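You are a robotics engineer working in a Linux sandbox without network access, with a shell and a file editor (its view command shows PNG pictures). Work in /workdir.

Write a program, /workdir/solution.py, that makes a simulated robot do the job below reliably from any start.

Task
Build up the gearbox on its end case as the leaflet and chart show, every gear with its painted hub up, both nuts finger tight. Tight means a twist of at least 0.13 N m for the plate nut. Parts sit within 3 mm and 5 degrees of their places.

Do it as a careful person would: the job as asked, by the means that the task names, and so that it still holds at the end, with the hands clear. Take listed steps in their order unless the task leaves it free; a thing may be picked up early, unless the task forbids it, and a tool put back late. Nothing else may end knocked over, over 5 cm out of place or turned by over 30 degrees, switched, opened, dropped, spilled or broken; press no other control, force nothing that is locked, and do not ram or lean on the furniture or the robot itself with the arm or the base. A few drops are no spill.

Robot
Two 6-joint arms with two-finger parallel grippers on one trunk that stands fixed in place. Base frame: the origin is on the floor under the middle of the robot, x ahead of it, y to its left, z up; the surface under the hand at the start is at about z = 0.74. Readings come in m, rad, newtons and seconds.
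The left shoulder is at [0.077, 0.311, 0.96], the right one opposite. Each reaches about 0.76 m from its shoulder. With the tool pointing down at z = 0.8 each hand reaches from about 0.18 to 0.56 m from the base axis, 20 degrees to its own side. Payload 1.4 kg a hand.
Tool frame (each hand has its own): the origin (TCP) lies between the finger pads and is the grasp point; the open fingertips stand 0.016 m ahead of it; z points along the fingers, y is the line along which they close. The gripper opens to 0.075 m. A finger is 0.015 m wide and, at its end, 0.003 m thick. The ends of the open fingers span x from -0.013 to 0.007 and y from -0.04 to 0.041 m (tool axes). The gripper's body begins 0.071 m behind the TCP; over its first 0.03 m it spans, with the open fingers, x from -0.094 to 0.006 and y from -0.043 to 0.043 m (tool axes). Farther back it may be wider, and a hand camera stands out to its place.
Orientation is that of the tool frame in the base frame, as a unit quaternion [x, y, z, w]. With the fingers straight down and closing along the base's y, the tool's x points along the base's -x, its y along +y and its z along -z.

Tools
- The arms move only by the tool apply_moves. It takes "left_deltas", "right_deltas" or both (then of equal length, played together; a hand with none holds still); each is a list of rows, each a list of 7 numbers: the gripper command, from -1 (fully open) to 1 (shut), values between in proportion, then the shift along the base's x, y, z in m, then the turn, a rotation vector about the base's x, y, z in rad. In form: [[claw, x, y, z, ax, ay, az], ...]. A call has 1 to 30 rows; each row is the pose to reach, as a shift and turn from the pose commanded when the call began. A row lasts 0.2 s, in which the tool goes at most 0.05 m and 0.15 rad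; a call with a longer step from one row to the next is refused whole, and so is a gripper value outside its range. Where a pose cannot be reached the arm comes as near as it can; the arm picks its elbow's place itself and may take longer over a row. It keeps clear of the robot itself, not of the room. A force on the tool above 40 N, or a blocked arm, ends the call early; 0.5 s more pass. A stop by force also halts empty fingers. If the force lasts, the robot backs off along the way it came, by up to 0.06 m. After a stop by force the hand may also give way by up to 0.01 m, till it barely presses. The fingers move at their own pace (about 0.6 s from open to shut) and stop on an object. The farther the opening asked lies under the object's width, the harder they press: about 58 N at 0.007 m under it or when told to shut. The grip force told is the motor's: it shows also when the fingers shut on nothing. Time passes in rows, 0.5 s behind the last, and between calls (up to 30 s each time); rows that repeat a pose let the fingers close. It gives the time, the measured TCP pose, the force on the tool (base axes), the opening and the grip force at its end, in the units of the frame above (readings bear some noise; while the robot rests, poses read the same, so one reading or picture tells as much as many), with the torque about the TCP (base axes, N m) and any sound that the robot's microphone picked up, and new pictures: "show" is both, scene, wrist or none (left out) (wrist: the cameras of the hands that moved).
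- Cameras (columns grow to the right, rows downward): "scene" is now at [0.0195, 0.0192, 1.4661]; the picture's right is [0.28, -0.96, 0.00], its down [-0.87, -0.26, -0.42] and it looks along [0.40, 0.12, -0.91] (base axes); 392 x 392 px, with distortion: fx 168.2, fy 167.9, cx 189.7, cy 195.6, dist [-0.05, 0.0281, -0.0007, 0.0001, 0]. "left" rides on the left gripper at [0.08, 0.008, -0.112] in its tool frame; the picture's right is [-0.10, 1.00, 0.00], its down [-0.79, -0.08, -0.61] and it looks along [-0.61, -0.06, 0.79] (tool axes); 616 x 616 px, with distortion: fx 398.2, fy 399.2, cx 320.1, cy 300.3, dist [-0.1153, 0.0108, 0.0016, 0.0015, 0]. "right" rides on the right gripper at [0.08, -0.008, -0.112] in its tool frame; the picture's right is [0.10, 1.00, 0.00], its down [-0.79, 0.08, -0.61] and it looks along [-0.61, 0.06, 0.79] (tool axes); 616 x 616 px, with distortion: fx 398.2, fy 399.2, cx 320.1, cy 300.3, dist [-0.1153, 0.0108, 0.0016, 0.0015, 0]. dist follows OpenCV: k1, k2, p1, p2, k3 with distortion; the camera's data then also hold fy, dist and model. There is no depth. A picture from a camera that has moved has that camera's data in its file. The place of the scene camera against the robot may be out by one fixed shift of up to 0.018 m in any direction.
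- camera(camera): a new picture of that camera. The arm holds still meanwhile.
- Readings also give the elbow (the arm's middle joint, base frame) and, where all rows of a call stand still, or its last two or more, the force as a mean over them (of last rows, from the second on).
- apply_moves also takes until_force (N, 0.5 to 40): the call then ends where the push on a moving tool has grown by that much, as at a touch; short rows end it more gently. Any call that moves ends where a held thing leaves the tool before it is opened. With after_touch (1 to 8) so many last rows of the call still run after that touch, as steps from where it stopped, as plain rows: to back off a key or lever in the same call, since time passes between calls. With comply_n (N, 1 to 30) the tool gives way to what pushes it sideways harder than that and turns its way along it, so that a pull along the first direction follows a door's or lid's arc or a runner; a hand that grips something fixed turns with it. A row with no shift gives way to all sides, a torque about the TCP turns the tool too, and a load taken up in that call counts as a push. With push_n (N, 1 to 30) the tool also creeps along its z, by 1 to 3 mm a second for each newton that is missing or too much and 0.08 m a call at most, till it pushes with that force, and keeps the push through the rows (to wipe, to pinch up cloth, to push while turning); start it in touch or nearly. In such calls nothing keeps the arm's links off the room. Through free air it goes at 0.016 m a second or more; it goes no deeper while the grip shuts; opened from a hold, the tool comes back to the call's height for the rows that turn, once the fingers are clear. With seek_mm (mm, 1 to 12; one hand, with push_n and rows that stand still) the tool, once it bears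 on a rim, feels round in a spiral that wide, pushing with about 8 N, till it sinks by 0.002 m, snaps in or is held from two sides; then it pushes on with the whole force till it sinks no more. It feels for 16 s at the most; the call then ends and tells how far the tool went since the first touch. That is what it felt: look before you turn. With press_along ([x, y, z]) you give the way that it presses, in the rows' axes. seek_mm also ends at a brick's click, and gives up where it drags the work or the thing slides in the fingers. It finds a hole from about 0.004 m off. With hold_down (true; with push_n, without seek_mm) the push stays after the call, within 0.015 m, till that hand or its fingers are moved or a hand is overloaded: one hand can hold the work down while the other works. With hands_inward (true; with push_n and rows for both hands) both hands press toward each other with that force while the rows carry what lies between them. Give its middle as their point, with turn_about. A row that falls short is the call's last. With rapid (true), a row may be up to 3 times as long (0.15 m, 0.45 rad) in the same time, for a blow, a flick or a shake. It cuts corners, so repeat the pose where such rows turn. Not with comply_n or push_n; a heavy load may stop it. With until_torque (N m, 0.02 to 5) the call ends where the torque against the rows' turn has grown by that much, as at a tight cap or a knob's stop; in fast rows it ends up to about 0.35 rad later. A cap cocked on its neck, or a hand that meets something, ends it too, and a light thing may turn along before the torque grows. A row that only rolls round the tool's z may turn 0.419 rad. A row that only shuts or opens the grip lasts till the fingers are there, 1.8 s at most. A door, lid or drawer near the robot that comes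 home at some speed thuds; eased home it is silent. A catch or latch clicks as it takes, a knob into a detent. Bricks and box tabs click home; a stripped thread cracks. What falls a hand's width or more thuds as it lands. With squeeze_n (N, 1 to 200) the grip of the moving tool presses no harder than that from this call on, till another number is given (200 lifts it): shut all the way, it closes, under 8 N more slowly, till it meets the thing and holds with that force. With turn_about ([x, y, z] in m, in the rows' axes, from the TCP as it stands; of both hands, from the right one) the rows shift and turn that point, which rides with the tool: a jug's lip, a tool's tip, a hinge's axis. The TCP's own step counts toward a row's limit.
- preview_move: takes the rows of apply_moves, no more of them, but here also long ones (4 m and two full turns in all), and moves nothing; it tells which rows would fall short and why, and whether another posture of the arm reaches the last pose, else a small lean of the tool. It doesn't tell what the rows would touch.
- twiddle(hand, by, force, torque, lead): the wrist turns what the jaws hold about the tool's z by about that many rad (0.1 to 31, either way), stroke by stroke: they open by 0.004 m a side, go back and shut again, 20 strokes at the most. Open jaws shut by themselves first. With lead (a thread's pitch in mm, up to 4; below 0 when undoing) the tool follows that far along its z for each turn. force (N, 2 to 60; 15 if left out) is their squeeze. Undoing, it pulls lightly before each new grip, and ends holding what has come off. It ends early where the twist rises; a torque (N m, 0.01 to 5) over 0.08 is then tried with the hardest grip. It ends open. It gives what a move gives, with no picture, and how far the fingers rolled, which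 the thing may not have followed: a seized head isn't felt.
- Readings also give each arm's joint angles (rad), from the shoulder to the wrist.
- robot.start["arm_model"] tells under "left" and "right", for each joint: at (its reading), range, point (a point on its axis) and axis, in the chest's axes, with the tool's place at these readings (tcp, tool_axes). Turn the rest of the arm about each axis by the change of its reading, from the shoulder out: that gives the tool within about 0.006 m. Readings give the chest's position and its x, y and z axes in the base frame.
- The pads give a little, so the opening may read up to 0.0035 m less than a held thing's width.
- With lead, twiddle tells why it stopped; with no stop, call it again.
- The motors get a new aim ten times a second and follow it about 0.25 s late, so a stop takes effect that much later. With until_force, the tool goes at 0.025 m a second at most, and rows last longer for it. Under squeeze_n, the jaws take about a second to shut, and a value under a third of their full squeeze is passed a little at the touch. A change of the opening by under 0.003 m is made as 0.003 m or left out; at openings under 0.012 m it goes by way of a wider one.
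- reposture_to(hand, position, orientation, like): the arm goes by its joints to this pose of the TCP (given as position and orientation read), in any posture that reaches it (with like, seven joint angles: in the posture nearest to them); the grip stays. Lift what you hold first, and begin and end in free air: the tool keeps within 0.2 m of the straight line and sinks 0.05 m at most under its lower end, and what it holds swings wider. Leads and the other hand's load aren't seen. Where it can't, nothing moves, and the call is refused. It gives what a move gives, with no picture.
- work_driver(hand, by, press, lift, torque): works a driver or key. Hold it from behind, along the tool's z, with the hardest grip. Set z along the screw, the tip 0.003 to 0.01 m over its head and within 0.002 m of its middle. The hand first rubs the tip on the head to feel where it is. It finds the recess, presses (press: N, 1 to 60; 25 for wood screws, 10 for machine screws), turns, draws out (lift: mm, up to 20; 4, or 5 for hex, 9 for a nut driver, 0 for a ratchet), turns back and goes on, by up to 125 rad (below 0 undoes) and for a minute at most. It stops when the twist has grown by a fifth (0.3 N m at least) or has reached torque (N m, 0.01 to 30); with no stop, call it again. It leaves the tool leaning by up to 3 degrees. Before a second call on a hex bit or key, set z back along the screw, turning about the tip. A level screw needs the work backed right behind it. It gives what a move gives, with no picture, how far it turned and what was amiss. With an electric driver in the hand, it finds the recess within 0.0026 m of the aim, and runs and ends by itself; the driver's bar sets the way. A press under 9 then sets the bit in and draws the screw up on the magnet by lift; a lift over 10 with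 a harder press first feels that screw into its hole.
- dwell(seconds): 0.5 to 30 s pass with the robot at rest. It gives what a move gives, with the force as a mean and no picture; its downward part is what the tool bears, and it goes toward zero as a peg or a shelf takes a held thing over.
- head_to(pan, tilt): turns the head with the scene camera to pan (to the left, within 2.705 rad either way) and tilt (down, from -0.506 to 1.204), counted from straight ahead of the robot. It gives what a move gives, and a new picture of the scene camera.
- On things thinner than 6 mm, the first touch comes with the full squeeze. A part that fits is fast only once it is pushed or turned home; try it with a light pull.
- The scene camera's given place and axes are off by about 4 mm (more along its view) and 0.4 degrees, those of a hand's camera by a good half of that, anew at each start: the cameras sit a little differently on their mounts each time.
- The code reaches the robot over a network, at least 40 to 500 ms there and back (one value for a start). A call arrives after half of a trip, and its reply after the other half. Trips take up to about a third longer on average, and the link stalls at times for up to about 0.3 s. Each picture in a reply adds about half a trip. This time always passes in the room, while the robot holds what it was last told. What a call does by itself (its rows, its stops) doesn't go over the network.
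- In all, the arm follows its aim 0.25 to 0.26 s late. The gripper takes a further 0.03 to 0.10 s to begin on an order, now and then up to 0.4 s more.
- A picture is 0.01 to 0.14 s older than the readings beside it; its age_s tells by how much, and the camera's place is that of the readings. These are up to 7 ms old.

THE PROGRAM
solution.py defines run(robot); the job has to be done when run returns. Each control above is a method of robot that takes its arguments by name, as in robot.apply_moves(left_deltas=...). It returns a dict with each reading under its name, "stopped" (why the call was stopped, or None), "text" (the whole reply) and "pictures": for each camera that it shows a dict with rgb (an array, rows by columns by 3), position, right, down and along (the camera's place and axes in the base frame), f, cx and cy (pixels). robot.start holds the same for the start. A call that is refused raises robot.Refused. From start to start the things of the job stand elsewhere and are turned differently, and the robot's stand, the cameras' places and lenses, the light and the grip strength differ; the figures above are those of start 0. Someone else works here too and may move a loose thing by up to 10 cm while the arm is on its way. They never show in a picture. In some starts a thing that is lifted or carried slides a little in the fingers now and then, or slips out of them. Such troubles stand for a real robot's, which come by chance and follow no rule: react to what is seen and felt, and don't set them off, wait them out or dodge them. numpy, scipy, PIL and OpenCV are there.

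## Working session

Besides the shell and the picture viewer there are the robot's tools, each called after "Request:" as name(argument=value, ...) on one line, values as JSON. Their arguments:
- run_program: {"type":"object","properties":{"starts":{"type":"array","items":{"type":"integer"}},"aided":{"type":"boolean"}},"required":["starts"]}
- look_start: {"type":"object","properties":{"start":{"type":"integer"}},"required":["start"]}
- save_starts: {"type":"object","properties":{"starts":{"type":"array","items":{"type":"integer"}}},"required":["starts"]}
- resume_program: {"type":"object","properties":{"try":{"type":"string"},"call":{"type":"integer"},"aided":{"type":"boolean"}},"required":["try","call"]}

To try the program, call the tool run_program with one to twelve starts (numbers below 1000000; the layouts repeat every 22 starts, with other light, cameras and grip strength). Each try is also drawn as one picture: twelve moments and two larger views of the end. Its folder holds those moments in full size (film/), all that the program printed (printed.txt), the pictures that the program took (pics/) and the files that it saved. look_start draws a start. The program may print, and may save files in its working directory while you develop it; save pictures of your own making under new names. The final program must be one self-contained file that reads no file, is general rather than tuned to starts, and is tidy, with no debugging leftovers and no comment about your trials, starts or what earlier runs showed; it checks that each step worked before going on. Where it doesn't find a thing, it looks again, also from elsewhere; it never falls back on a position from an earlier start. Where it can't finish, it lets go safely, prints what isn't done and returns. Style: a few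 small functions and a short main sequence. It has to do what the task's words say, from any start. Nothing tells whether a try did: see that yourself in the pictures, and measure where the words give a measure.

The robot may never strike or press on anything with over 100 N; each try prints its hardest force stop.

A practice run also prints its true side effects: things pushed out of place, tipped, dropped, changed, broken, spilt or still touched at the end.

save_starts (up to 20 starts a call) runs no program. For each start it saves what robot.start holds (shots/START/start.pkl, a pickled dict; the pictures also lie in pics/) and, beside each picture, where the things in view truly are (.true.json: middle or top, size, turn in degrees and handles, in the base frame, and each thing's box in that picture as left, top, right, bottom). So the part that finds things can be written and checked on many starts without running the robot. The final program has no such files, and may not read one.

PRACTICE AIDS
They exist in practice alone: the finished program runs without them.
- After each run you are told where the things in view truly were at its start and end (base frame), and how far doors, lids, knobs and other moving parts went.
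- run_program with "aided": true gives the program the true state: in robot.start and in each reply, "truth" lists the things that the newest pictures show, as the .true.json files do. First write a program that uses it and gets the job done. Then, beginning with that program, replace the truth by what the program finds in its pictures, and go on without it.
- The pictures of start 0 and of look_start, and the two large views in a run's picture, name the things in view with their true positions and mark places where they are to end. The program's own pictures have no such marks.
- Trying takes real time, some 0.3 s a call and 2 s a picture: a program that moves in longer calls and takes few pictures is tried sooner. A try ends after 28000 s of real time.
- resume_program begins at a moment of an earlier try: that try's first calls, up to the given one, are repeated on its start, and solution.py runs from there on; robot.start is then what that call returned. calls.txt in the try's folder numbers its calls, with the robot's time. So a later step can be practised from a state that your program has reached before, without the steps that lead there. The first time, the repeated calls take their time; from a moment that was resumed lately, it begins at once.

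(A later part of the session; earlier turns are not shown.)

```bash
cd /workdir && cat src/c_view.py src/d_find.py
```

```text
# ---------------------------------------------------------------- pictures

FINGER = np.array([[7, 0, 16], [7, 3, 16], [-4, 0, 16], [-4, 3, 16], [7, 0, -50], [7, 24, -50],
                   [-45, 0, -18], [-70, 0, -28], [-94, 0, -45], [-94, 22, -50]]) * MM
FINGERTIP = np.array([[5.1, 0.5, 15.7], [5.1, 2.8, 15.7], [-4.4, 0.3, 15.7], [6.6, 10, -15], [-30, 2, -5]]) * MM
FULL_OPENING, PALM_ROW = 0.075, 415
BENCH_TINT = np.array([1.0, 0.84, 0.53], np.float32)


def fingers(points, opening):
    """Points of one finger (across, outward, along) on both fingers, in the tool's frame."""
    return [(points + [0, opening / 2, 0]) * [1, way, 1] for way in (-1, 1)]


class View:
    """A hand camera's picture with the camera's pose."""

    def __init__(self, picture, model, q, play, load, opening):
        self.rgb, self.model, self.state = picture["rgb"], model, (q, play, load)
        self.focal, self.centre = np.array([picture["f"], picture["fy"]]), np.array([picture["cx"], picture["cy"]])
        self.lens, self.extra = np.array(picture["dist"], float), model.leftover(q)
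        self.update()
        self.clear = np.ones(self.rgb.shape[:2], np.uint8)
        for finger in fingers(FINGER, opening + (6 * MM if load else 0)):
            self.hide(placed(self.tool(), finger))
        self.clear[PALM_ROW:] = 0
        self.clear = cv2.erode(self.clear, np.ones((7, 7)), borderValue=0)
        hue, saturation, value = cv2.split(cv2.cvtColor(self.rgb, cv2.COLOR_RGB2HSV))
        wood = (hue > 12) & (hue < 29) & (saturation > 70) & (saturation < 170) & (value > 120) & (self.clear > 0)
        self.white = np.median(self.rgb[wood], 0) / BENCH_TINT if wood.sum() > 2000 else np.full(3, 215.0)

    def update(self):
        self.pose, self.slopes = self.model.camera(*self.state, self.extra)

    def tool(self):
        return carried(self.pose, inverted(self.model.mount))

    def project(self, points):
        inner = (points - self.pose[0]) @ self.pose[1]
        x, y = np.clip(inner[:, :2] / np.maximum(inner[:, 2:], 1e-4), -1.3, 1.3).T
        (k1, k2, p1, p2), r2 = self.lens[:4], x * x + y * y
        scale = 1 + r2 * (k1 + k2 * r2) + 2 * p1 * y + 2 * p2 * x
        return np.c_[x * scale + p2 * r2, y * scale + p1 * r2] * self.focal + self.centre

    def rays(self, pixels):
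        """Lines of sight in the camera's frame."""
        flat = ((pixels - self.centre) / self.focal).reshape(-1, 1, 2)
        flat = cv2.undistortPointsIter(flat, np.eye(3), self.lens, None, None, (3, 30, 1e-8))
        return np.c_[flat[:, 0], np.ones(len(flat))]

    def on_bench(self, rays):
        way = rays @ self.pose[1].T
        return self.pose[0] + way * (self.pose[0][2] - BENCH) / np.maximum(-way[:, 2:], 1e-3)

    def sample(self, image, pixels):
        pixels = pixels.astype(np.float32)
        return cv2.remap(image, pixels[..., 0], pixels[..., 1], cv2.INTER_LINEAR)

    def hide(self, points):
        """Marks what lies behind a convex thing as not seen."""
        if ((points - self.pose[0]) @ self.pose[1][:, 2] > 0.02).all():
            cv2.fillConvexPoly(self.clear, cv2.convexHull(self.project(points).astype(np.int32)), 0)

    def sees(self, points):
        return self.sample(self.clear, self.project(points)[None])[0] > 0

    def colours(self):
        return self.rgb / self.white.astype(np.float32)

    def contrasts(self, paint):
        """The picture in which to look for edges: those of paint show best without light and shade."""
        colours = self.colours()
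        return colours - colours.mean(2, keepdims=True) if paint else np.sqrt(colours)

    def footprint(self):
        """Corners of the box round the part of the bench that is seen well."""
        eye, last = self.pose[0], self.rgb.shape[1] - 1
        reach = self.on_bench(self.rays(spread(np.linspace(0, last, 9), np.linspace(0, PALM_ROW, 5))))[:, :2] - eye[:2]
        reach *= np.minimum(1, 2.1 * (eye[2] - BENCH) / length(reach))[:, None]
        return eye[:2] + reach.min(0), eye[:2] + reach.max(0)

    def from_above(self, corner, shape, cell, height=0.0):
        """The pixel under each cell of a level grid (rows along x, columns along y)."""
        grid = spread(corner[0] + cell * np.arange(shape[0]), corner[1] + cell * np.arange(shape[1]), [BENCH + height])
        return self.project(grid).reshape(shape[0], shape[1], 2).astype(np.float32)


def fingertip_shift(views):
    """How far the open fingertips lie from where the camera's given place puts them, in the tool's axes."""
    view, half = views[0], 16
    dark = -np.percentile([v.rgb.mean(2) for v in views], 70, axis=0).astype(np.float32)
    tips, found = [], []
    for finger in fingers(FINGERTIP, FULL_OPENING):
        outline = view.project(placed(view.tool(), finger))
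        drawn = np.zeros(np.array(dark.shape) * 4, np.float32)
        cv2.fillConvexPoly(drawn, cv2.convexHull(np.rint(outline * 4 + 1.5).astype(np.int32)), 1)
        drawn = cv2.GaussianBlur(cv2.resize(drawn, dark.shape[::-1], interpolation=cv2.INTER_AREA), (0, 0), 1.0)
        x, y = outline[0].astype(int)
        scores = cv2.matchTemplate(dark[y - 2 * half:y + 2 * half, x - 2 * half:x + 2 * half],
                                   drawn[y - half:y + half, x - half:x + half], cv2.TM_CCOEFF_NORMED)
        tips.append(finger[0])
        found.append(outline[0] + peak(scores)[0][::-1] - half)
    seen, slopes = jacobian(lambda d: view.project(placed(view.tool(), tips + d)).ravel(), np.zeros(3))
    return np.linalg.lstsq(slopes, np.ravel(found) - seen, rcond=None)[0]


def woodiness(colours):
    """From 0 to 1: how much a colour is like the bench top's, in light or shade."""
    r, g, b = cv2.split(np.log(colours / BENCH_TINT + 0.02))
    return np.exp(-((r - g) / 0.16) ** 4 - ((g - b - 0.02) / 0.22) ** 4 - ((g + 0.1) / 0.55) ** 4)


# ---------------------------------------------------------------- the map of the bench top's grain

class Grain:
    """The fine pattern of the bench top as one view shows it, on a level grid."""

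    def __init__(self, view, cell):
        low, high = view.footprint()
        self.view, self.cell, self.first = view, cell, np.floor(low / cell).astype(int)
        self.pixels = view.from_above(self.first * cell, ((high - low) / cell).astype(int) + 2, cell)
        colours = view.sample(cv2.GaussianBlur(view.colours(), (0, 0), 0.7), self.pixels)
        bare = ((woodiness(colours) > 0.3) & (view.sample(view.clear, self.pixels) > 0)).astype(np.uint8)
        bare = cv2.morphologyEx(bare, cv2.MORPH_CLOSE, disc(2 * MM / cell))
        self.bare = cv2.erode(bare, disc(8 * MM / cell), borderValue=0).astype(np.float32)
        grey = np.log(colours[..., 1:].mean(2) + 0.02) * self.bare
        fine, coarse = (cv2.GaussianBlur(grey, (0, 0), s) / (cv2.GaussianBlur(self.bare, (0, 0), s) + 1e-4)
                        for s in (1.0, 6.0))
        pattern = (fine - coarse) * self.bare
        self.image = pattern / (0.02 + cv2.GaussianBlur(pattern * pattern, (0, 0), 4.0) / 0.02)

    def window(self, image, first, size):
        """A square of the grid, with zeros where it lies outside this view's part."""
        row, column = first - self.first
        shift = np.float32([[1, 0, -column], [0, 1, -row]])
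        return cv2.warpAffine(image, shift, (size, size), flags=cv2.INTER_NEAREST)

    def rays(self, cells):
        return self.view.rays(self.view.sample(self.pixels, (cells - self.first)[None, :, ::-1])[0])

    def match(self, other, within, size=40):
        """The places that both views show, as a list of none or one link."""
        reach, pairs = int(within / self.cell) + 1, []
        low = np.maximum(self.first, other.first - reach)
        high = np.minimum(self.first + self.bare.shape, other.first + other.bare.shape + reach) - size
        for first in spread(*(np.arange(a, b, size * 2 // 3) for a, b in zip(low, high))):
            if self.window(self.bare, first, size).mean() < 0.5 or other.window(other.bare, first, size).mean() < 0.4:
                continue
            scores = cv2.matchTemplate(other.window(other.image, first - reach, size + 2 * reach),
                                       self.window(self.image, first, size), cv2.TM_CCORR_NORMED)
            at, score = peak(scores)
            if score > 0.45 and 0 < at.min() and at.max() < 2 * reach:
                pairs.append([first + (size - 1) / 2, first + (size - 1) / 2 + at - reach])
        if len(pairs) < 6:
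            return []
        here, there = np.array(pairs).transpose(1, 0, 2)
        good = cv2.estimateAffine2D(here.copy(), there.copy(), ransacReprojThreshold=1.0 + reach / 20)[1].ravel() > 0
        return [(self.view, self.rays(here[good]), other.view, other.rays(there[good]))] if good.sum() >= 6 else []


def disc(radius):
    return cv2.getStructuringElement(cv2.MORPH_ELLIPSE, (2 * int(round(radius)) + 1,) * 2)


def peak(scores):
    """Row and column of the highest score, between cells, and that score."""
    at = np.array(np.unravel_index(np.argmax(scores), scores.shape))
    top, fine = scores[tuple(at)], at.astype(float)
    for axis, step in enumerate(np.eye(2, dtype=int)):
        if 0 < at[axis] < scores.shape[axis] - 1:
            before, after = scores[tuple(at - step)], scores[tuple(at + step)]
            fine[axis] += (before - after) / (2 * (before - 2 * top + after) - 1e-9)
    return fine, top


def bench_spots(view, rays):
    """Where rays meet the bench, how that moves with the camera's shift and turn, and how far off it is."""
    spots = view.on_bench(rays)
    way = spots - view.pose[0]
    shift = np.eye(3)[:2] - way[:, :2, None] / way[:, 2, None, None] * UP
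    return spots[:, :2], np.concatenate([shift, np.cross(way[:, None], shift)], 2), length(way)


def adjust(views, links, rounds, slack):
    """Fits the views' poses and their arms' models so that linked landmarks meet; other views stay put."""
    models = list({id(v.model): v.model for v in views}.values())
    owns = {id(m): np.arange(30) + 30 * k for k, m in enumerate(models)}
    owns.update({id(v): np.arange(6) + 30 * len(models) + 6 * k for k, v in enumerate(views)})
    prior = block_diag(*[m.weight for m in models], *[np.diag(Model.SCATTER ** -2.0)] * len(views))
    x = np.concatenate([m.values for m in models] + [v.extra for v in views])
    mean = np.concatenate([m.mean for m in models] + [np.zeros(6)] * len(views))
    for k in range(rounds):
        H, g = prior.copy(), prior @ (x - mean)
        for a, rays_a, b, rays_b in links:
            (spots_a, slopes_a, far_a), (spots_b, slopes_b, far_b) = bench_spots(a, rays_a), bench_spots(b, rays_b)
            miss, sigma = spots_a - spots_b, np.hypot(far_a, far_b) / 500 + 0.3 * MM
            weight = 1 / np.hypot(sigma, length(miss) / max(1.0, slack * 0.5 ** k))
            D = np.concatenate([slopes_a, -slopes_b], 2)
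            # Misses count in proportion to the cameras' height, or the whole map would shrink.
            D[:, :, [2, 8]] -= miss[:, :, None] / (a.pose[0][2] + b.pose[0][2] - 2 * BENCH)
            D = (D * weight[:, None, None]).reshape(-1, 12)
            chain = np.zeros((12, len(x)))
            for view, rows in ((a, chain[:6]), (b, chain[6:])):
                if id(view) in owns:
                    rows[:, owns[id(view.model)]], rows[:, owns[id(view)]] = view.slopes, view.slopes[:, :6]
            H += chain.T @ (D.T @ D) @ chain
            g += chain.T @ (D.T @ (miss * weight[:, None]).ravel())
        x = x - np.linalg.solve(H, g)
        for model in models:
            model.values = x[owns[id(model)]]
        for view in views:
            view.extra = x[owns[id(view)]]
            view.update()
    doubt = np.linalg.inv(H)
    for model in models:
        model.mean, model.weight = model.values, np.linalg.inv(doubt[np.ix_(owns[id(model)], owns[id(model)])])
    for view in views:
        view.model.leftovers = np.vstack([np.r_[view.state[0], view.extra], view.model.leftovers])


def calibrate(views):
    """Learns both arms' true poses from views that overlap; gives the views' grain, to be the map."""
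    models = list({id(v.model): v.model for v in views}.values())
    for model in models:
        model.mount = model.mount[0] - fingertip_shift([v for v in views if v.model is model]), model.mount[1]
    for cell, within in ((2.0, 60), (1.6, 12), (1.2, 4)):
        for view in views:
            view.update()
        grains = [Grain(view, cell * MM) for view in views]
        links = [link for a, b in combinations(grains, 2) for link in a.match(b, within * MM)]
        for model in models:
            model.doubt()
        adjust(views, links, 10, within)
    return [Grain(view, cell * MM) for view in views]


def locate(view, grains):
    """Refines a new view's pose, and with it the arm's model, against the map."""
    grain, size = Grain(view, grains[0].cell), 400
    first = grain.first + np.array(grain.bare.shape) // 2 - size // 2
    own = grain.window(grain.bare, first, size)
    best = sorted(grains, key=lambda g: -(g.window(g.bare, first, size) * own).sum())[:5]
    links = [link for other in best for link in grain.match(other, 6 * MM)]
    adjust([view], links, 6, 6)
    return sum(len(link[1]) for link in links)


# ---------------------------------------------------------------- finding things

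def band(inner, outer):
    return lambda x, y: (inner ** 2 <= x * x + y * y) & (x * x + y * y <= outer ** 2)


def frame(inner, outer):
    return lambda x, y: ~((abs(x) < inner[0]) & (abs(y) < inner[1])) & (abs(x) < outer[0]) & (abs(y) < outer[1])


def twin(shape, apart):
    return lambda x, y: shape(abs(x) - apart, y)


@dataclass(frozen=True)
class Kind:
    """A kind of part: it is held by its neck, above its floor. Its looks are (height, colour class, area) in mm."""
    name: str
    radius: float
    height: float
    neck: float
    floor: float
    mass: float
    looks: tuple


def gear(paint, teeth):
    neck, floor, face = (15, 10, (10, "grey", band(17, teeth - 2))) if teeth > 20 else (teeth, 0, (5, "grey", band(14, 18)))
    return Kind(paint + " gear", (teeth + 1) * MM, 20 * MM, neck * MM, floor * MM, teeth ** 2 * 2.9e-4,
                ((20, paint, band(12.4, 14.8)), (20, "dark", band(0, 8)), (5, "wood", band(teeth + 7, teeth + 13)), face))


WHITE, YELLOW, GREEN, BLUE, ORANGE, RED = (gear(paint, teeth) for paint, teeth in (
    ("white", 18), ("yellow", 23), ("green", 27), ("blue", 31), ("orange", 35), ("red", 40)))
PAINTED = YELLOW, GREEN, BLUE, ORANGE, RED
SLEEVE = Kind("sleeve", 14 * MM, 10 * MM, 14 * MM, 0, 0.02,
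              ((10, "dark", band(10.8, 13.2)), (5, "wood", band(19, 25))))
HUB = Kind("brass hub", 28 * MM, 10 * MM, 28 * MM, 0, 0.15,
           ((10, "grey", band(12.5, 18.5)), (10, "brass", band(21.5, 26.5)), (5, "wood", band(34, 40))))
BEARING = Kind("bearing", 21 * MM, 12 * MM, 21 * MM, 0, 0.08,
               ((12.5, "pink", band(14.5, 18)), (12.5, "grey", band(10.8, 12)), (5, "wood", band(27, 33))))
NUT = Kind("nut", 11 * MM, 13 * MM, 8.5 * MM, 4.5 * MM, 0.02,
           ((12.5, "dim", band(0, 3.8)), (12.5, "brass", band(6.3, 8.3)), (5, "wood", band(16, 22))))
PLATE = Kind("plate", 112 * MM, 10 * MM, 28 * MM, 0, 0.25,
             ((10, "grey", frame((54, 22), (106, 27))), (5, "wood", twin(band(0, 14), 29)),
              (5, "wood", frame((114, 34), (122, 42)))))
CASE = Kind("case", 150 * MM, 163 * MM, 0, 0, 0,
            ((5, "dark", frame((62, 118), (76, 126))), (5, "wood", frame((84, 134), (94, 144))),
             (20, "grey", frame((0, 0), (35, 90)))))


def ramp(values, low, high):
    return np.clip((values - low) / (high - low), 0, 1)


def colour_class(colours, name):
    """From 0 to 1: how well each colour fits the class of that name."""
    if name == "wood":
        return woodiness(colours)
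    hue, saturation, value = cv2.split(cv2.cvtColor(colours, cv2.COLOR_RGB2HSV))

    def tinted(middle, width, least):
        near = ramp(abs((hue - middle + 180) % 360 - 180), width * 1.4, width * 0.8)
        return near * ramp(saturation, least - 0.1, least + 0.05) * ramp(value, 0.15, 0.3)

    if name in PAINTS:
        return tinted(*PAINTS[name])
    pale = ramp(saturation, 0.36, 0.22)
    if name == "brass":
        golden = tinted(50, 16, 0.15) * ramp(value, 0.3, 0.45) * (1 - 0.8 * woodiness(colours))
        return np.maximum(golden, pale * ramp(value, 0.8, 1.0))
    return {"dark": ramp(value, 0.55, 0.35), "dim": ramp(value, 0.8, 0.45), "white": pale * ramp(value, 0.45, 0.65),
            "grey": np.maximum(pale, ramp(value, 0.4, 0.25))}[name]


PAINTS = {"red": (0, 12, 0.45), "pink": (0, 22, 0.25), "orange": (24, 10, 0.35), "yellow": (54, 10, 0.35),
          "green": (135, 35, 0.3), "blue": (220, 30, 0.3)}


class Plan:
    """The colour classes on the bench as seen from above, fused over views."""

    def __init__(self, views, low, high, cell):
        self.views, self.low, self.cell, self.open = views, np.array(low), cell, 1.0
        self.shape, self.sights, self.layers = tuple(((high - self.low) / cell).astype(int)), {}, {}

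    def sight(self, view, height):
        """The part of the grid that a view covers, the pixels there and how well they are seen."""
        if (view, height) not in self.sights:
            first, last = (np.clip(((c - self.low) / self.cell).astype(int), 0, self.shape) for c in view.footprint())
            self.sights[view, height] = None
            if (last > first + 1).all():
                corner, eye = self.low + first * self.cell, view.pose[0]
                pixels = view.from_above(corner, last - first, self.cell, height * MM)
                x, y = (corner[k] - eye[k] + self.cell * np.arange(last[k] - first[k]) for k in (0, 1))
                far = x[:, None] ** 2 + y ** 2 + (eye[2] - BENCH) ** 2
                weight = view.sample(view.clear, pixels) * ((eye[2] - BENCH) ** 2 / far) ** 2 * 0.1 / far
                self.sights[view, height] = np.s_[first[0]:last[0], first[1]:last[1]], pixels, weight.astype(np.float32)
        return self.sights[view, height]

    def layer(self, height, name):
        """A colour class at that height, and how well each cell is seen."""
        if (height, name) not in self.layers:
            total, seen = np.zeros(self.shape, np.float32), np.zeros(self.shape, np.float32)
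            for view in self.views:
                if self.sight(view, height):
                    part, pixels, weight = self.sight(view, height)
                    total[part] += view.sample(colour_class(view.colours()[:PALM_ROW], name), pixels) * weight
                    seen[part] += weight
            self.layers[height, name] = total / (seen + 1e-9), np.minimum(seen / 0.02, 1)
        return self.layers[height, name]

    def scores(self, kind, yaw=0.0):
        """From 0 to 1 for each cell: how much it looks like the middle of such a thing."""
        reach = int((kind.radius + 16 * MM) / self.cell)
        steps = np.arange(-reach, reach + 1) * self.cell / MM
        x, y = (spread(steps, steps) @ rot_z(yaw)[:2, :2]).T
        score = 1.0
        for height, name, area in kind.looks:
            kernel = area(x, y).reshape(len(steps), -1).astype(np.float32)
            share, seen = self.layer(height, name)
            fits, seen = (cv2.filter2D(image, -1, kernel / kernel.sum()) for image in (share * seen, seen))
            score = score * np.clip(fits / np.maximum(seen, 0.4 if name == "wood" else 0.7), 0, 1)
        return score

    def cells(self, points):
        """Column and row of these places."""
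        return np.rint((np.asarray(points)[..., :2] - self.low) / self.cell).astype(np.int32)[..., ::-1]

    def places(self, mask):
        return self.low + np.argwhere(mask) * self.cell

    def bare(self):
        """Where the bench top is seen to be bare."""
        wood, seen = self.layer(5, "wood")
        return (wood * seen > 0.8).astype(np.uint8)

    def bench(self):
        """The outline of the largest stretch of bench top, as corners."""
        _, labels, stats, _ = cv2.connectedComponentsWithStats(cv2.morphologyEx(self.bare(), cv2.MORPH_OPEN, disc(0.01 / self.cell)))
        return cv2.convexHull(self.places(labels == 1 + stats[1:, -1].argmax()).astype(np.float32))[:, 0]

    def within(self, outline, taken):
        """Keeps later finds inside an outline and off the discs (x, y, radius) that are taken."""
        self.open = cv2.fillConvexPoly(np.zeros(self.shape, np.float32), self.cells(outline), 1)
        for x, y, radius in taken:
            cv2.circle(self.open, self.cells((x, y)).tolist(), int(radius / self.cell), 0, -1)
        return self

    def find(self, kind, count=1, yaws=(0.0,)):
        """The best places for such things, as (score, position, yaw)."""
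        all_scores = np.array([self.scores(kind, yaw) for yaw in yaws])
        scores, found = all_scores.max(0) * self.open, []
        for _ in range(count):
            at, score = peak(scores)
            row, column = np.rint(at).astype(int)
            found.append((score, self.low + at * self.cell, yaws[all_scores[:, row, column].argmax()]))
            cv2.circle(scores, (int(column), int(row)), int(1.5 * kind.radius / self.cell), 0, -1)
        return found


# ---------------------------------------------------------------- measuring by edges

def arc(x, y, z, radius, middle=0.0, half=np.pi, count=28):
    """Points on a level circle, each with the edge's direction there."""
    a = middle + half * (2 * (np.arange(count) + 0.5) / count - 1)
    return np.c_[x + radius * np.cos(a), y + radius * np.sin(a), z + 0 * a, -np.sin(a), np.cos(a), 0 * a]


def segment(a, b, count):
    a, b = np.array(a), np.array(b)
    return np.c_[a + (b - a) * ((np.arange(count) + 0.5) / count)[:, None], np.tile((b - a) / length(b - a), (count, 1))]


def bearing_of(vector):
    return np.arctan2(vector[1], vector[0])


def flanks(x, y, low, high, radius, eye, count):
    """The two upright edges of a cylinder, as seen from `eye`."""
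    way = eye[:2] - (x, y)
    angles = bearing_of(way) + np.arccos(min(1, radius / length(way))) * np.array([-1, 1])
    feet = np.c_[x + radius * np.cos(angles), y + radius * np.sin(angles)]
    return np.vstack([segment([*foot, low], [*foot, high], count) for foot in feet])


def rectangle(half_x, half_y, z, count):
    corners = np.array([[-1, -1, 1], [1, -1, 1], [1, 1, 1], [-1, 1, 1]]) * [half_x, half_y, z]
    return np.vstack([segment(a, b, count) for a, b in zip(corners, np.roll(corners, -1, 0))])


def block_outline(half_x, half_y, height, eye):
    """The outline of a flat block: its foot on the sides that face the eye, its top on the others."""
    edges = rectangle(half_x, half_y, height, 20)
    edges[np.cross(eye - edges[:, :3], edges[:, 3:])[:, 2] > 0, 2] = 0
    return edges


def trace(view, image, points, directions, reach):
    """The strongest edge near each point: its pixel, its normal, and whether there is one."""
    pixels = view.project(points)
    along = view.project(points + directions * 1e-4) - pixels
    along /= length(along)[:, None] + 1e-12
    normals, steps = along[:, ::-1] * [-1, 1], np.arange(-reach - 1, reach + 1.1, 0.5)
    profile = sum(view.sample(image, (pixels + k * along)[:, None] + normals[:, None] * steps[:, None]) for k in (-1, 0, 1))
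    slope, steps = length(profile[:, 2:] - profile[:, :-2]) / 3, steps[1:-1]
    crests = np.where(slope[:, 1:-1] >= np.maximum(slope[:, :-2], slope[:, 2:]), slope[:, 1:-1], 0)
    best = (crests * np.exp(-0.8 * (steps[1:-1] / reach) ** 2)).argmax(1) + 1
    before, top, after = (slope[np.arange(len(best)), best + k] for k in (-1, 0, 1))
    offset = steps[best] + np.clip((before - after) / (2 * (before - 2 * top + after) - 1e-9), -1, 1) / 2
    return pixels + normals * offset[:, None], normals, view.sees(points) & (crests.max(1) > 0.025)


def fit_edges(views, outline, pose, doubt, reaches, paint=False):
    """Shifts and turns a thing, within `doubt`, till its outline lies on edges; gives its pose and the share that does."""
    x, doubt = np.zeros(6), np.array(doubt) + 1e-6
    for reach in reaches:
        now, found = shifted(pose, x), []
        for view in views:
            edges = outline(placed(inverted(now), view.pose[0]))
            pixels, normals, good = trace(view, view.contrasts(paint), placed(now, edges[:, :3]), edges[:, 3:] @ now[1].T, reach)
            found.append((view, edges[good, :3], pixels[good], normals[good]))

        def misses(by):
            moved = shifted(pose, by)
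            return np.concatenate([((v.project(placed(moved, p)) - at) * n).sum(1) for v, p, at, n in found])

        for _ in range(4):
            miss, slopes = jacobian(misses, x)
            weight = 1 / (1 + (miss / (reach / 4)) ** 2)
            x -= np.linalg.solve((slopes.T * weight) @ slopes + np.diag(doubt ** -2.0),
                                 slopes.T @ (weight * miss) + x / doubt ** 2)
    now = shifted(pose, x)
    shown = sum(v.sees(placed(now, outline(placed(inverted(now), v.pose[0]))[:, :3])).sum() for v in views)
    return now, (abs(misses(x)) < 0.8).sum() / max(shown, 12)


def standing(position, yaw=0.0, height=0.0):
    return np.r_[position[:2], BENCH + height], rot_z(yaw)


Post = namedtuple("Post", "x y radius foot top")


def post(*sizes):
    return Post(*np.array(sizes) * MM)


SHORT, LEFT, RIGHT = post(-35.5, 49.5, 9.9, 30, 54), post(0, 29, 9.9, 30, 157), post(0, -29, 9.9, 30, 157)
PILLARS = [post(0, y, 11, 20, 143) for y in (92, -92)]
STUDS = [post(0, y, 4.9, 153, 163) for y in (92, -92)]


def case_outline(eye, covered=0.0):
    """The case's edges; the long shafts are hidden up to the height `covered`."""
    edges = [block_outline(78 * MM, 128 * MM, 8 * MM, eye)]
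    for x, y, radius, foot, top in (LEFT, RIGHT):
        edges += [arc(x, y, top, 7.85 * MM), flanks(x, y, np.clip(covered, 70 * MM, top - 5 * MM), top - 3 * MM, radius, eye, 12)]
    for x, y, radius, foot, top in PILLARS:
        edges += [arc(x, y, top, 10 * MM, bearing_of(eye[:2] - (x, y)), 2.2), arc(x, y, STUDS[0].top, 4 * MM, count=14)]
    return np.vstack(edges + ([] if covered > SHORT.top else [arc(SHORT.x, SHORT.y, SHORT.top, 7.85 * MM)]))


def part_outline(kind, eye):
    """A part's edges in its own frame: the origin under its middle, z up."""
    near = bearing_of(eye)

    def ring(z, radius, side=0, half=np.pi, x=0):
        return arc(x * MM, 0, z * MM, radius * MM, near + side * np.pi, half, int(9 * half))

    if kind is PLATE:
        holes = [ring(10, radius, x=x) for x, radius in ((29, 21.35), (-29, 21.35), (92, 5.15), (-92, 5.15))]
        return np.vstack([block_outline(108 * MM, 28 * MM, kind.height, eye)] + holes)
    if kind is NUT:
        corners = arc(0, 0, kind.height, kind.neck / np.cos(np.pi / 6), count=6)[:, :3]
        sides = [segment(a, b, 5) for a, b in zip(corners, np.roll(corners, -1, 0))]
        return np.vstack(sides + [ring(13.1, 5.15), ring(0, 10.7, 0, 1.4)])
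    steep = eye[2] - kind.height > 0.1 * length(eye)
    if kind is SLEEVE:
        wall, edges = (1, 9, 13.9), [ring(10, 13.1, 1, 1.2), ring(0.1, 13.8, 0, 1.3), ring(10, 11.2, 0, 0.7)]
        edges += [ring(0.8, 10.2, 1, 0.7)] if eye[2] > 0.55 * length(eye) else []
    elif kind is HUB:
        wall, edges = (0, 10, 28), [ring(10, 28, 1, 1.5), ring(0, 27.8, 0, 1), ring(10, 11.2), ring(10, 20), ring(10, 27.9, 0, 1.5)]
    elif kind is BEARING:
        wall, edges = (1, 11, 21), [ring(12, 20, 1, 1.1), ring(0.65, 21, 0, 1.2), ring(12, 13.25), ring(12, 17.9), ring(11, 10.2, 1, 1.2)]
    else:
        bore = [ring(20, 10.5, 0, 1.2), ring(19.2, 10.25, 1, 1.5)] if kind is WHITE else [ring(20, 12.1)]
        wall, edges = (12.5, 19.5, 15.2), [ring(20, 15.1, 1, 1.4), ring(11.4, 15.2, 0, 1.3)] + bore
    return np.vstack(edges[:None if steep else 2] + [flanks(0, 0, *np.array(wall) * MM, eye, 6)])


def likeliest(view, outline, pose, moves, paint):
    """The one of these shifts and turns of a thing that puts its outline on the most edges."""
    edges = outline(placed(inverted(pose), view.pose[0]))
    points, ways = edges[:, :3] @ pose[1].T, edges[:, 3:] @ pose[1].T
    along = view.project(pose[0] + points + ways * 1e-4) - view.project(pose[0] + points)
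    along /= length(along)[:, None] + 1e-12
    moved = points @ Rotation.from_rotvec(moves[:, 3:]).as_matrix().transpose(0, 2, 1) + (pose[0] + moves[:, :3])[:, None]
    pixels = view.project(moved.reshape(-1, 3)).reshape(len(moves), -1, 2)
    image = cv2.GaussianBlur(view.contrasts(paint), (0, 0), 0.8) / 8
    across, down = (view.sample(cv2.Sobel(image, -1, *way) * view.clear[..., None], pixels) for way in ((1, 0), (0, 1)))
    slope = length(down * along[:, :1] - across * along[:, 1:])
    return shifted(pose, moves[np.tanh(slope / 0.025).mean(1).argmax()])


def measure(view, part, pose, moves, doubt):
    """Where a part lies in a close picture, at or near this pose, and the share of its outline that was found."""
    def outline(eye):
        return part_outline(part.kind, eye)

    paint = part.kind in PAINTED
    stayed = fit_edges([view], outline, pose, doubt, (4, 3, 2), paint)
    moved = fit_edges([view], outline, likeliest(view, outline, pose, moves, paint), np.array(doubt) * 2, (3, 2, 2), paint)
    return moved if moved[1] > max(stayed[1] + 0.1, 0.48) else stayed
```

```bash
cd /workdir && cat src/e_arm.py src/f_plan.py src/g_bench.py
```

```text
# ---------------------------------------------------------------- moving an arm

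STIFFNESS = np.array([80, 80, 80, 10, 10, 10.0])
LIFT = np.eye(6)[1]
SETTLING = np.array([0, 2, 4, 0, 1, 0]) * 1e-3
RUN_UP = np.array([12, 20, -20, 20, -20, 20]) * 1e-3


class Arm:
    """One arm: it keeps track of its commanded angles and moves to true poses."""
    trim = np.zeros(6)  # DEV

    def __init__(self, robot, hand):
        self.robot, self.hand, self.side = robot, hand, 1 if hand == "left" else -1
        start, picture = robot.start, robot.start["pictures"][hand]
        tool = np.array(start[hand + "_position"]), Rotation.from_quat(start[hand + "_orientation"]).as_matrix()
        axes = Rotation.from_matrix(np.array([picture[k] for k in ("right", "down", "along")]).T).as_matrix()
        self.model = Model(self.side, carried(inverted(tool), (np.array(picture["position"]), axes)))
        self.gap, self.held, self.view, self.trim = FULL_OPENING, None, None, np.zeros(6)
        self.read(start)
        self.aim, self.adrift = self.q, True

    def read(self, reply):
        self.q, self.opening = np.delete(reply[self.hand + "_joint angles"], 2), reply[self.hand + "_gripper_width"]
        self.reply = reply

    def load(self):
        return self.held.kind.mass if self.held else 0.0

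    def state(self):
        return self.q, np.clip((self.q - self.aim) / 0.008, -1, 1), self.load()

    def tool(self):
        return self.model.tool(*self.state())

    def droop(self, q, load):
        """How far the joints come to rest from their command."""
        return SETTLING + (self.model.torques(q, load) - self.model.torques(q, 0)) / STIFFNESS

    def friction(self, q):
        """How far each joint's command must lead for it to move."""
        weight = abs(self.model.torques(q, self.load()))
        return np.array([6.5, 12 + 1.2 * weight[1], 12 + 1.1 * weight[2], 16.5, 10, 10]) * 1e-3

    def aim_for(self, pose, push=0.0):
        """The command that brings the tool to a true pose, or as near as the joints allow, to push down there."""
        load = self.load() - push / 9.8
        q = self.model.readings_for(pose, load)
        return np.clip(q - self.droop(q, load), Q_MIN + 0.025, Q_MAX - 0.025)

    def play(self, aims, look=False, **options):
        """Commands these angles, a row each or more where a step is long; False if the robot stopped or fell short."""
        aims = self.through(aims)
        for first in range(0, len(aims), 30):
            batch, origin = aims[first:first + 30], forward(self.side, self.aim)
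            rows = [[1 - 2 * self.gap / FULL_OPENING, *difference(forward(self.side, q), origin)] for q in batch]
            show = "wrist" if look and first + 30 >= len(aims) else "none"
            reply = self.robot.apply_moves(**{self.hand + "_deltas": np.array(rows).tolist()}, show=show, **options)
            self.read(reply)
            done = not reply["stopped"] and "out of reach" not in reply["text"]
            self.aim = batch[-1] if done else self.q
            self.adrift |= not done or "push_n" in options
            if not done:
                break
        if look:
            shown = reply if show == "wrist" else self.robot.camera(camera=self.hand)
            self.view = View(shown["pictures"][self.hand], self.model, *self.state(), self.opening)
        return done

    def reposture(self, q):
        """Goes to these angles by a move that sets the command outright."""
        position, R = forward(self.side, q)
        self.read(self.robot.reposture_to(hand=self.hand, position=position.tolist(), like=np.insert(q, 2, 0).tolist(),
                                          orientation=Rotation.from_matrix(R).as_quat().tolist()))
        self.aim, self.adrift = q, False

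    def between(self, a, b):
        """Even steps by the joints, each short enough for a row."""
        for count in range(1, 99):
            aims = np.linspace(a, b, count + 1)
            poses = [forward(self.side, q) for q in aims]
            steps = np.array([difference(*pair) for pair in zip(poses[1:], poses)])
            if length(steps[:, :3]).max() < 0.047 and length(steps[:, 3:]).max() < 0.145:
                return list(aims[1:])

    def through(self, aims):
        """Rows from the present command through these."""
        return [q for a, b in zip([self.aim] + aims, aims) for q in self.between(a, b)]

    def line(self, start, pose, stride, push=0.0):
        """Commands that take the tool straight from one true pose to another."""
        way = difference(pose, start)
        count = int(max(length(way[:3]) / stride, length(way[3:]) / (4 * stride))) + 1
        return [self.aim_for(shifted(start, way * k / count), push) for k in range(count + 1)]

    def glide(self, pose, stride=15 * MM, push=0.0, **options):
        """Goes straight to a pose; each joint's command leads by its friction."""
        aims = np.array(self.line(self.tool(), pose, stride, push))
        steps = np.diff(aims, axis=0)
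        ways = np.clip(8 * steps / (abs(steps).max() + 1e-6), -1, 1)
        aims = [q + self.friction(q) * way for q, way in zip(aims[1:], ways)]
        return self.play(aims + aims[-1:], **options)

    def sweep(self):
        """The tool's shift per radian of the shoulder's lifting joint."""
        tool, points, axes = linkage(self.side, self.q)
        return np.cross(axes[1], tool[0] - points[1])

    def settle(self, pose, above=0.0, **options):
        """Comes to rest over a pose. Each joint runs up from the same side as always, and learns what it falls short."""
        lift = LIFT * above / self.sweep()[2]
        aim = self.aim_for(pose) + lift
        lead = self.friction(aim) * np.sign(RUN_UP) + self.trim
        back = aim - RUN_UP - lead
        run = [aim + lead - RUN_UP * share for share in (1, 0.75, 0.5, 0.25, 0, 0)]
        self.play([(self.aim + back) / 2, back, back] + run, **options)
        short = self.model.readings_for(pose) + lift - self.model.readings_for(self.tool())
        self.trim = np.clip(self.trim + 0.3 * np.clip(short, -0.012, 0.012), -0.012, 0.012)

    def poise(self, pose, above, within):
        """Comes to rest so that the shoulder alone can lower the tool onto a pose; False if it keeps missing."""
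        for _ in range(5):
            self.settle(pose, above)
            off = self.tool()[0] - pose[0]
            miss = off - self.sweep() * off[2] / self.sweep()[2]
            note('   poise', np.r_[miss[:2], off[2]] * 1e3, self.trim * 1e3, self.held and self.held.kind.name, np.r_[self.q - self.aim, self.model.torques(self.q, 1) - self.model.torques(self.q, 0)].round(4).tolist())
            if length(miss) < within:
                break
        return length(miss) < 3 * MM

    def lower(self, height, push, **options):
        """Lowers the tool by the shoulder alone, while friction holds the other joints, and pushes there."""
        lever = -self.sweep()[2]
        lead = (self.tool()[0][2] - height) / lever + push * lever / STIFFNESS[1]
        return self.play([self.aim + LIFT * lead * share for share in (0.2, 0.4, 0.6, 0.8, 1, 1)], **options)

    def grip(self, gap, **options):
        self.gap = min(gap, FULL_OPENING)
        self.play([self.aim] * 3, **options)


# ---------------------------------------------------------------- keeping clear, and choosing grips

def finger_points():
    """Points over one finger's inner and outer face."""
    points = []
    for z, back in zip(np.linspace(16, -50, 10), (-4, -12, -21, -30, -39, -52, -72, -94, -94, -94)):
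        for x in np.linspace(back, 6, int((6 - back) / 10) + 2):
            points += [(x, 0, z), (x, 3 + (16 - z) * 0.3 * np.interp(x, (back, 0), (0.3 if z > -35 else 1, 1)), z)]
    return np.array(points) * MM


FINGER_SKIN = finger_points()
# Balls that fill the gripper's body, its camera and the wrist: x, y, z, radius.
BODY = np.r_[np.c_[spread(np.linspace(-88, 0, 9), np.linspace(-39, 39, 7), [-68, -86]), np.full(126, 7)],
             [(-44, 0, z, 36) for z in (-115, -140, -166)],
             [(x, y, z, 14) for x, z in ((25, -120), (50, -120), (84, -116), (84, -124)) for y in (-10, 10)]] * MM
LEANS = np.radians([0, 10, 20, 25, 30, 35, 40, 45, 50, 55])


def balls(side, pose, q, gap):
    """The hand and forearm as balls (x, y, z, radius) in the base frame."""
    skin = np.vstack(fingers(FINGER_SKIN, gap))
    elbow, wrist, palm = linkage(side, q)[1][2:5]
    limb = np.r_[np.linspace(elbow, wrist, 6), [(wrist + palm) / 2]]
    return np.c_[np.r_[placed(pose, np.r_[skin, BODY[:, :3]]), limb], np.r_[np.zeros(len(skin)), BODY[:, 3], [0.042] * 7]]


def clearance(balls, obstacles):
    """The least room between balls and upright cylinders (x, y, radius, top), or between bulky ones and the bench."""
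    near = obstacles[cdist(obstacles[:, :2], balls[::9, :2]).min(1) < 0.16]
    beside, above = cdist(balls[:, :2], near[:, :2]) - near[:, 2], balls[:, 2:3] - BENCH - near[:, 3]
    room = np.hypot(np.maximum(beside, 0), np.maximum(above, 0)) + np.minimum(np.maximum(beside, above), 0)
    room = np.minimum(room.min(1, initial=1.0), np.where(balls[:, 3] > 0, balls[:, 2] - BENCH, 1.0))
    return (room - balls[:, 3]).min()


def in_hand(kind, lean):
    """A part's pose in the tool's frame when it is held with this lean, the fingertips on its floor."""
    R = facing(0, lean)
    return inverted((np.array([3.5 * MM * (lean - 0.9), 0, kind.floor]) - R @ [5.5 * MM, 0, 16 * MM], R))


def holding(inner, place, yaw):
    """The tool's pose at which a held part stands upright at a place."""
    return carried((place, rot_z(yaw)), inverted(inner))


def raised(pose, by):
    return pose[0] + UP * by, pose[1]


@dataclass
class Site:
    """Where a part is taken or left. The jaws open by `spare` and meet one of its `flats`, if it has any;
    the hand comes down by `rise`, and may stop short by one of the `falls`."""
    pose: tuple
    obstacles: np.ndarray
    spare: float
    flats: int = 0
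    rise: float = 40 * MM
    falls: tuple = (0.0,)


Grip = namedtuple("Grip", "cost arm inner yaw fall")


def cheapest(grips):
    return min(grips, key=lambda grip: grip.cost)


def strain(arm, pose):
    """How awkward a pose is for the arm."""
    q = arm.model.readings_for(pose)
    return 0.05 / slack(q) + (q[4] - np.pi / 2) ** 2 + 0.1 * q[5] ** 2 if slack(q) > 0.05 else np.inf


def best_grip(arm, kind, inner, site):
    """The best heading for an arm that holds a part so at a site; its cost is infinite if there is none."""
    place, tries, best = site.pose[0], [], Grip(np.inf, arm, inner, 0, 0)
    yaws = bearing_of(place - arm.model.shoulder) + np.radians(np.arange(-105, 106, 7.5))
    if site.flats:
        yaws = bearing_of(site.pose[1][:, 0]) + np.arange(site.flats) * 2 * np.pi / site.flats
    lean = np.arccos(-inner[1][2, 2])
    for yaw in yaws:
        pose = holding(inner, place, yaw)
        tries.append((max(strain(arm, raised(pose, by)) for by in (0, site.rise)) + 2.5 * (lean - 0.4) ** 2, yaw, pose))
    for cost, yaw, pose in sorted(tries, key=lambda t: t[0]):
        for fall in site.falls:
            if cost + 20 * fall + 0.4 < best.cost:
                low = raised(pose, fall)
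                room = clearance(balls(arm.side, low, arm.model.readings_for(low), 2 * kind.neck + site.spare), site.obstacles)
                if room > 3 * MM:
                    best = cheapest([best, Grip(cost + 20 * fall + 4 * MM / min(room, 10 * MM), arm, inner, yaw, fall)])
    return best


def grips(arms, kind, site):
    """The possible ways to hold a part at a site, the best first."""
    ways = [best_grip(arm, kind, in_hand(kind, lean), site) for arm in arms for lean in LEANS]
    return sorted((grip for grip in ways if grip.cost < np.inf), key=lambda grip: grip.cost)


def route(arm, pose, obstacles):
    """Commands for a way to a pose that rises over everything in between, and the least room along it."""
    start, best = arm.tool(), (-1.0, None)
    for height, draw in spread([0.965, 1.0, 1.04], [0, 0.08, 0.16]):
        tops = []
        for position, R in (start, pose):
            out = (position - arm.model.shoulder) * [1, 1, 0]
            back = min(draw, max(length(out) - 0.35, 0)) * out / length(out)
            tops.append((np.r_[(position - back)[:2], max(height, position[2])], R))
        up, down = arm.line(start, tops[0], 0.035), arm.line(tops[1], pose, 0.035)
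        aims, room = arm.through(up[1:] + down[:1] + down), 20 * MM
        for q in aims:
            tool = arm.model.tool(q + arm.droop(q, arm.load()))
            ends = min(length(tool[0] - end[0]) for end in (start, pose))
            body = np.vstack([balls(arm.side, tool, q, arm.opening)] + ([arm.held.balls(tool)] if arm.held else []))
            room = min(room, clearance(body, obstacles) + max(0, 20 * MM - ends / 4))
        best = max(best, (room, aims), key=lambda b: b[0])
        if room > 19 * MM:
            break
    return best


# ---------------------------------------------------------------- what lies where

STOCK = {PLATE: 1, WHITE: 1, YELLOW: 2, GREEN: 2, BLUE: 2, ORANGE: 1, RED: 1, BEARING: 2, HUB: 2, SLEEVE: 4, NUT: 2}
AREA = (0.12, -0.55), (0.9, 0.9)
# Looks over the bench: x, y, z of the tool, heading and lean in degrees. The last one is the arm's resting place.
LOOKS = {"left": [(0.42, 0.54, 1.0, 15, 20), (0.36, 0.50, 0.98, 60, 5), (0.40, 0.40, 0.98, -45, 20), (0.44, 0.30, 1.0, 0, 22),
                  (0.44, 0.12, 1.0, -25, 20), (0.36, 0.24, 0.98, -90, 8), (0.25, 0.20, 1.0, -5, 0), (0.25, 0.52, 1.0, 5, 3)],
         "right": [(0.43, -0.34, 1.0, -5, 20), (0.34, -0.28, 0.98, -55, 5), (0.40, -0.22, 0.98, 55, 20), (0.45, -0.12, 1.0, 0, 22),
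                   (0.42, 0.02, 1.0, 25, 20), (0.35, -0.08, 0.98, 100, 8), (0.25, -0.06, 1.0, 10, 0), (0.25, -0.34, 1.0, 0, 3)]}


def look_pose(x, y, z, heading, lean):
    return np.array([x, y, z]), facing(np.radians(heading), np.radians(lean))


@dataclass(eq=False)
class Part:
    """A part with its pose: in the base frame, or in the tool's while it is held."""
    kind: Kind
    pose: tuple

    def cylinders(self):
        x, y, z = self.pose[0] - UP * BENCH
        if self.kind is PLATE:
            spots = placed(self.pose, spread(np.linspace(-98, 98, 15) * MM, [-18 * MM, 0, 18 * MM], [0]))
            return [(x, y, 12 * MM, z + PLATE.height) for x, y, _ in spots]
        return [(x, y, self.kind.radius, z + 10 * MM), (x, y, min(self.kind.neck, 15 * MM), z + self.kind.height)]

    def hull(self):
        """Points round the part, in its own frame."""
        if self.kind is PLATE:
            return np.vstack([rectangle(108 * MM, 28 * MM, z, 12)[:, :3] for z in (0, PLATE.height)])
        rings = (0, self.kind.radius), (10 * MM, self.kind.radius), (self.kind.height, self.kind.neck)
        return np.vstack([arc(0, 0, z, radius, count=16)[:, :3] for z, radius in rings])

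    def balls(self, tool):
        points = placed(carried(tool, self.pose), self.hull())
        return np.c_[points, np.zeros(len(points))]


class Bench:
    """The map of the bench, the case, the loose parts and whatever else stands in the way."""

    def __init__(self, views):
        self.grains = calibrate(views)
        plan = Plan(views, *AREA, 3 * MM)
        self.outline = plan.bench()
        score, position, yaw = plan.within(self.outline, []).find(CASE, 1, np.radians(np.arange(-14, 15, 2)))[0]
        if score < 0.25:
            raise Trouble("the end case was not found")
        self.case = fit_edges(views, case_outline, standing(position, yaw), [0.01, 0.01, 0, 0, 0, 0.05], (8, 5, 3, 2))[0]
        self.parts, self.built = [], []
        for view in views:
            self.hide_case(view)
        self.search(views)
        self.walls = self.find_walls(plan)

    def at(self, post, height=0.0):
        """The place on a post's axis at that height over the bench."""
        return placed(self.case, np.r_[post[:2], height])

    def hide_case(self, view):
        for post in (LEFT, RIGHT, *PILLARS, *STUDS):
            view.hide(placed(self.case, np.vstack([arc(*post[:2], z, post[2] + 2 * MM)[:, :3] for z in post[3:]])))

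    def taken(self, but=None):
        return [c[:3] for part in self.parts if part is not but for c in part.cylinders()] + [c[:3] for c in self.case_cylinders()]

    def missing(self):
        """How many parts of each kind are unaccounted for."""
        return Counter(STOCK) - Counter(part.kind for part in self.parts + self.built)

    def search(self, views):
        """Adds the missing parts that these views show."""
        coarse, fine = Plan(views, *AREA, 3 * MM), Plan(views, *AREA, 1.25 * MM)
        for kind, count in self.missing().items():
            plan, yaws = (coarse, np.radians(np.arange(-90, 90, 3))) if kind is PLATE else (fine, (0.0,))
            for score, position, yaw in plan.within(self.outline, self.taken()).find(kind, count, yaws):
                note('   found', kind.name, '%.2f' % score, position * 1e3)
                if score > 0.2:
                    self.parts.append(Part(kind, standing(position, yaw)))

    def find_walls(self, plan):
        """Whatever stands at the back of the bench, as a row of cylinders on the first cells that hide its top."""
        wood, seen = plan.layer(5, "wood")
        hidden = ((wood < 0.3) & (seen > 0.5)).astype(np.uint8)
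        for x, y, radius in self.taken():
            cv2.circle(hidden, plan.cells((x, y)).tolist(), int((radius + 15 * MM) / plan.cell), 0, -1)
        hidden = cv2.morphologyEx(hidden, cv2.MORPH_OPEN, disc(4))
        hidden[:plan.cells(self.case[0])[1] + 30] = 0
        feet = [plan.low + plan.cell * np.array([hidden[:, k].argmax(), k]) for k in range(0, plan.shape[1], 5) if hidden[:, k].any()]
        return [(x + 0.02 + back, y, 0.02, top) for x, y in feet for back, top in ((0, 0.05), (0.008, 0.12), (0.02, 0.27))]

    def case_cylinders(self):
        rim = [(x, y, 9 * MM, 13 * MM) for x, y in rectangle(70 * MM, 120 * MM, 0, 16)[:, :2]]
        body = [(x, y, 40 * MM, 21 * MM) for x, y in spread([-0.02, 0.02], np.linspace(-0.075, 0.075, 5))]
        posts = [(x, y, radius, top) for x, y, radius, _, top in (SHORT, LEFT, RIGHT, *PILLARS, *STUDS)]
        return [(*self.at(np.array(c))[:2], *c[2:]) for c in rim + body + posts]

    def obstacles(self, but=None):
        return np.array(self.case_cylinders() + self.walls + [c for p in self.parts + self.built if p is not but
                                                              for c in p.cylinders()])

    def seat(self, post):
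        """The height at which the next part on a post comes to rest."""
        below = [part for part in self.built if length((part.pose[0] - self.at(post))[:2]) < 5 * MM]
        return post.foot + sum(part.kind.height for part in below)


def survey(arms):
    """Each hand looks over its side of the bench, and comes to rest there."""
    views = []
    for arm in arms:
        arm.reposture(arm.aim_for(look_pose(*LOOKS[arm.hand][-1])))
    for arm in arms:
        for look in LOOKS[arm.hand]:
            aims = arm.between(arm.aim, arm.aim_for(look_pose(*look)))
            arm.play(aims + aims[-1:] * 2, look=True)
            views.append(arm.view)
    return views
```

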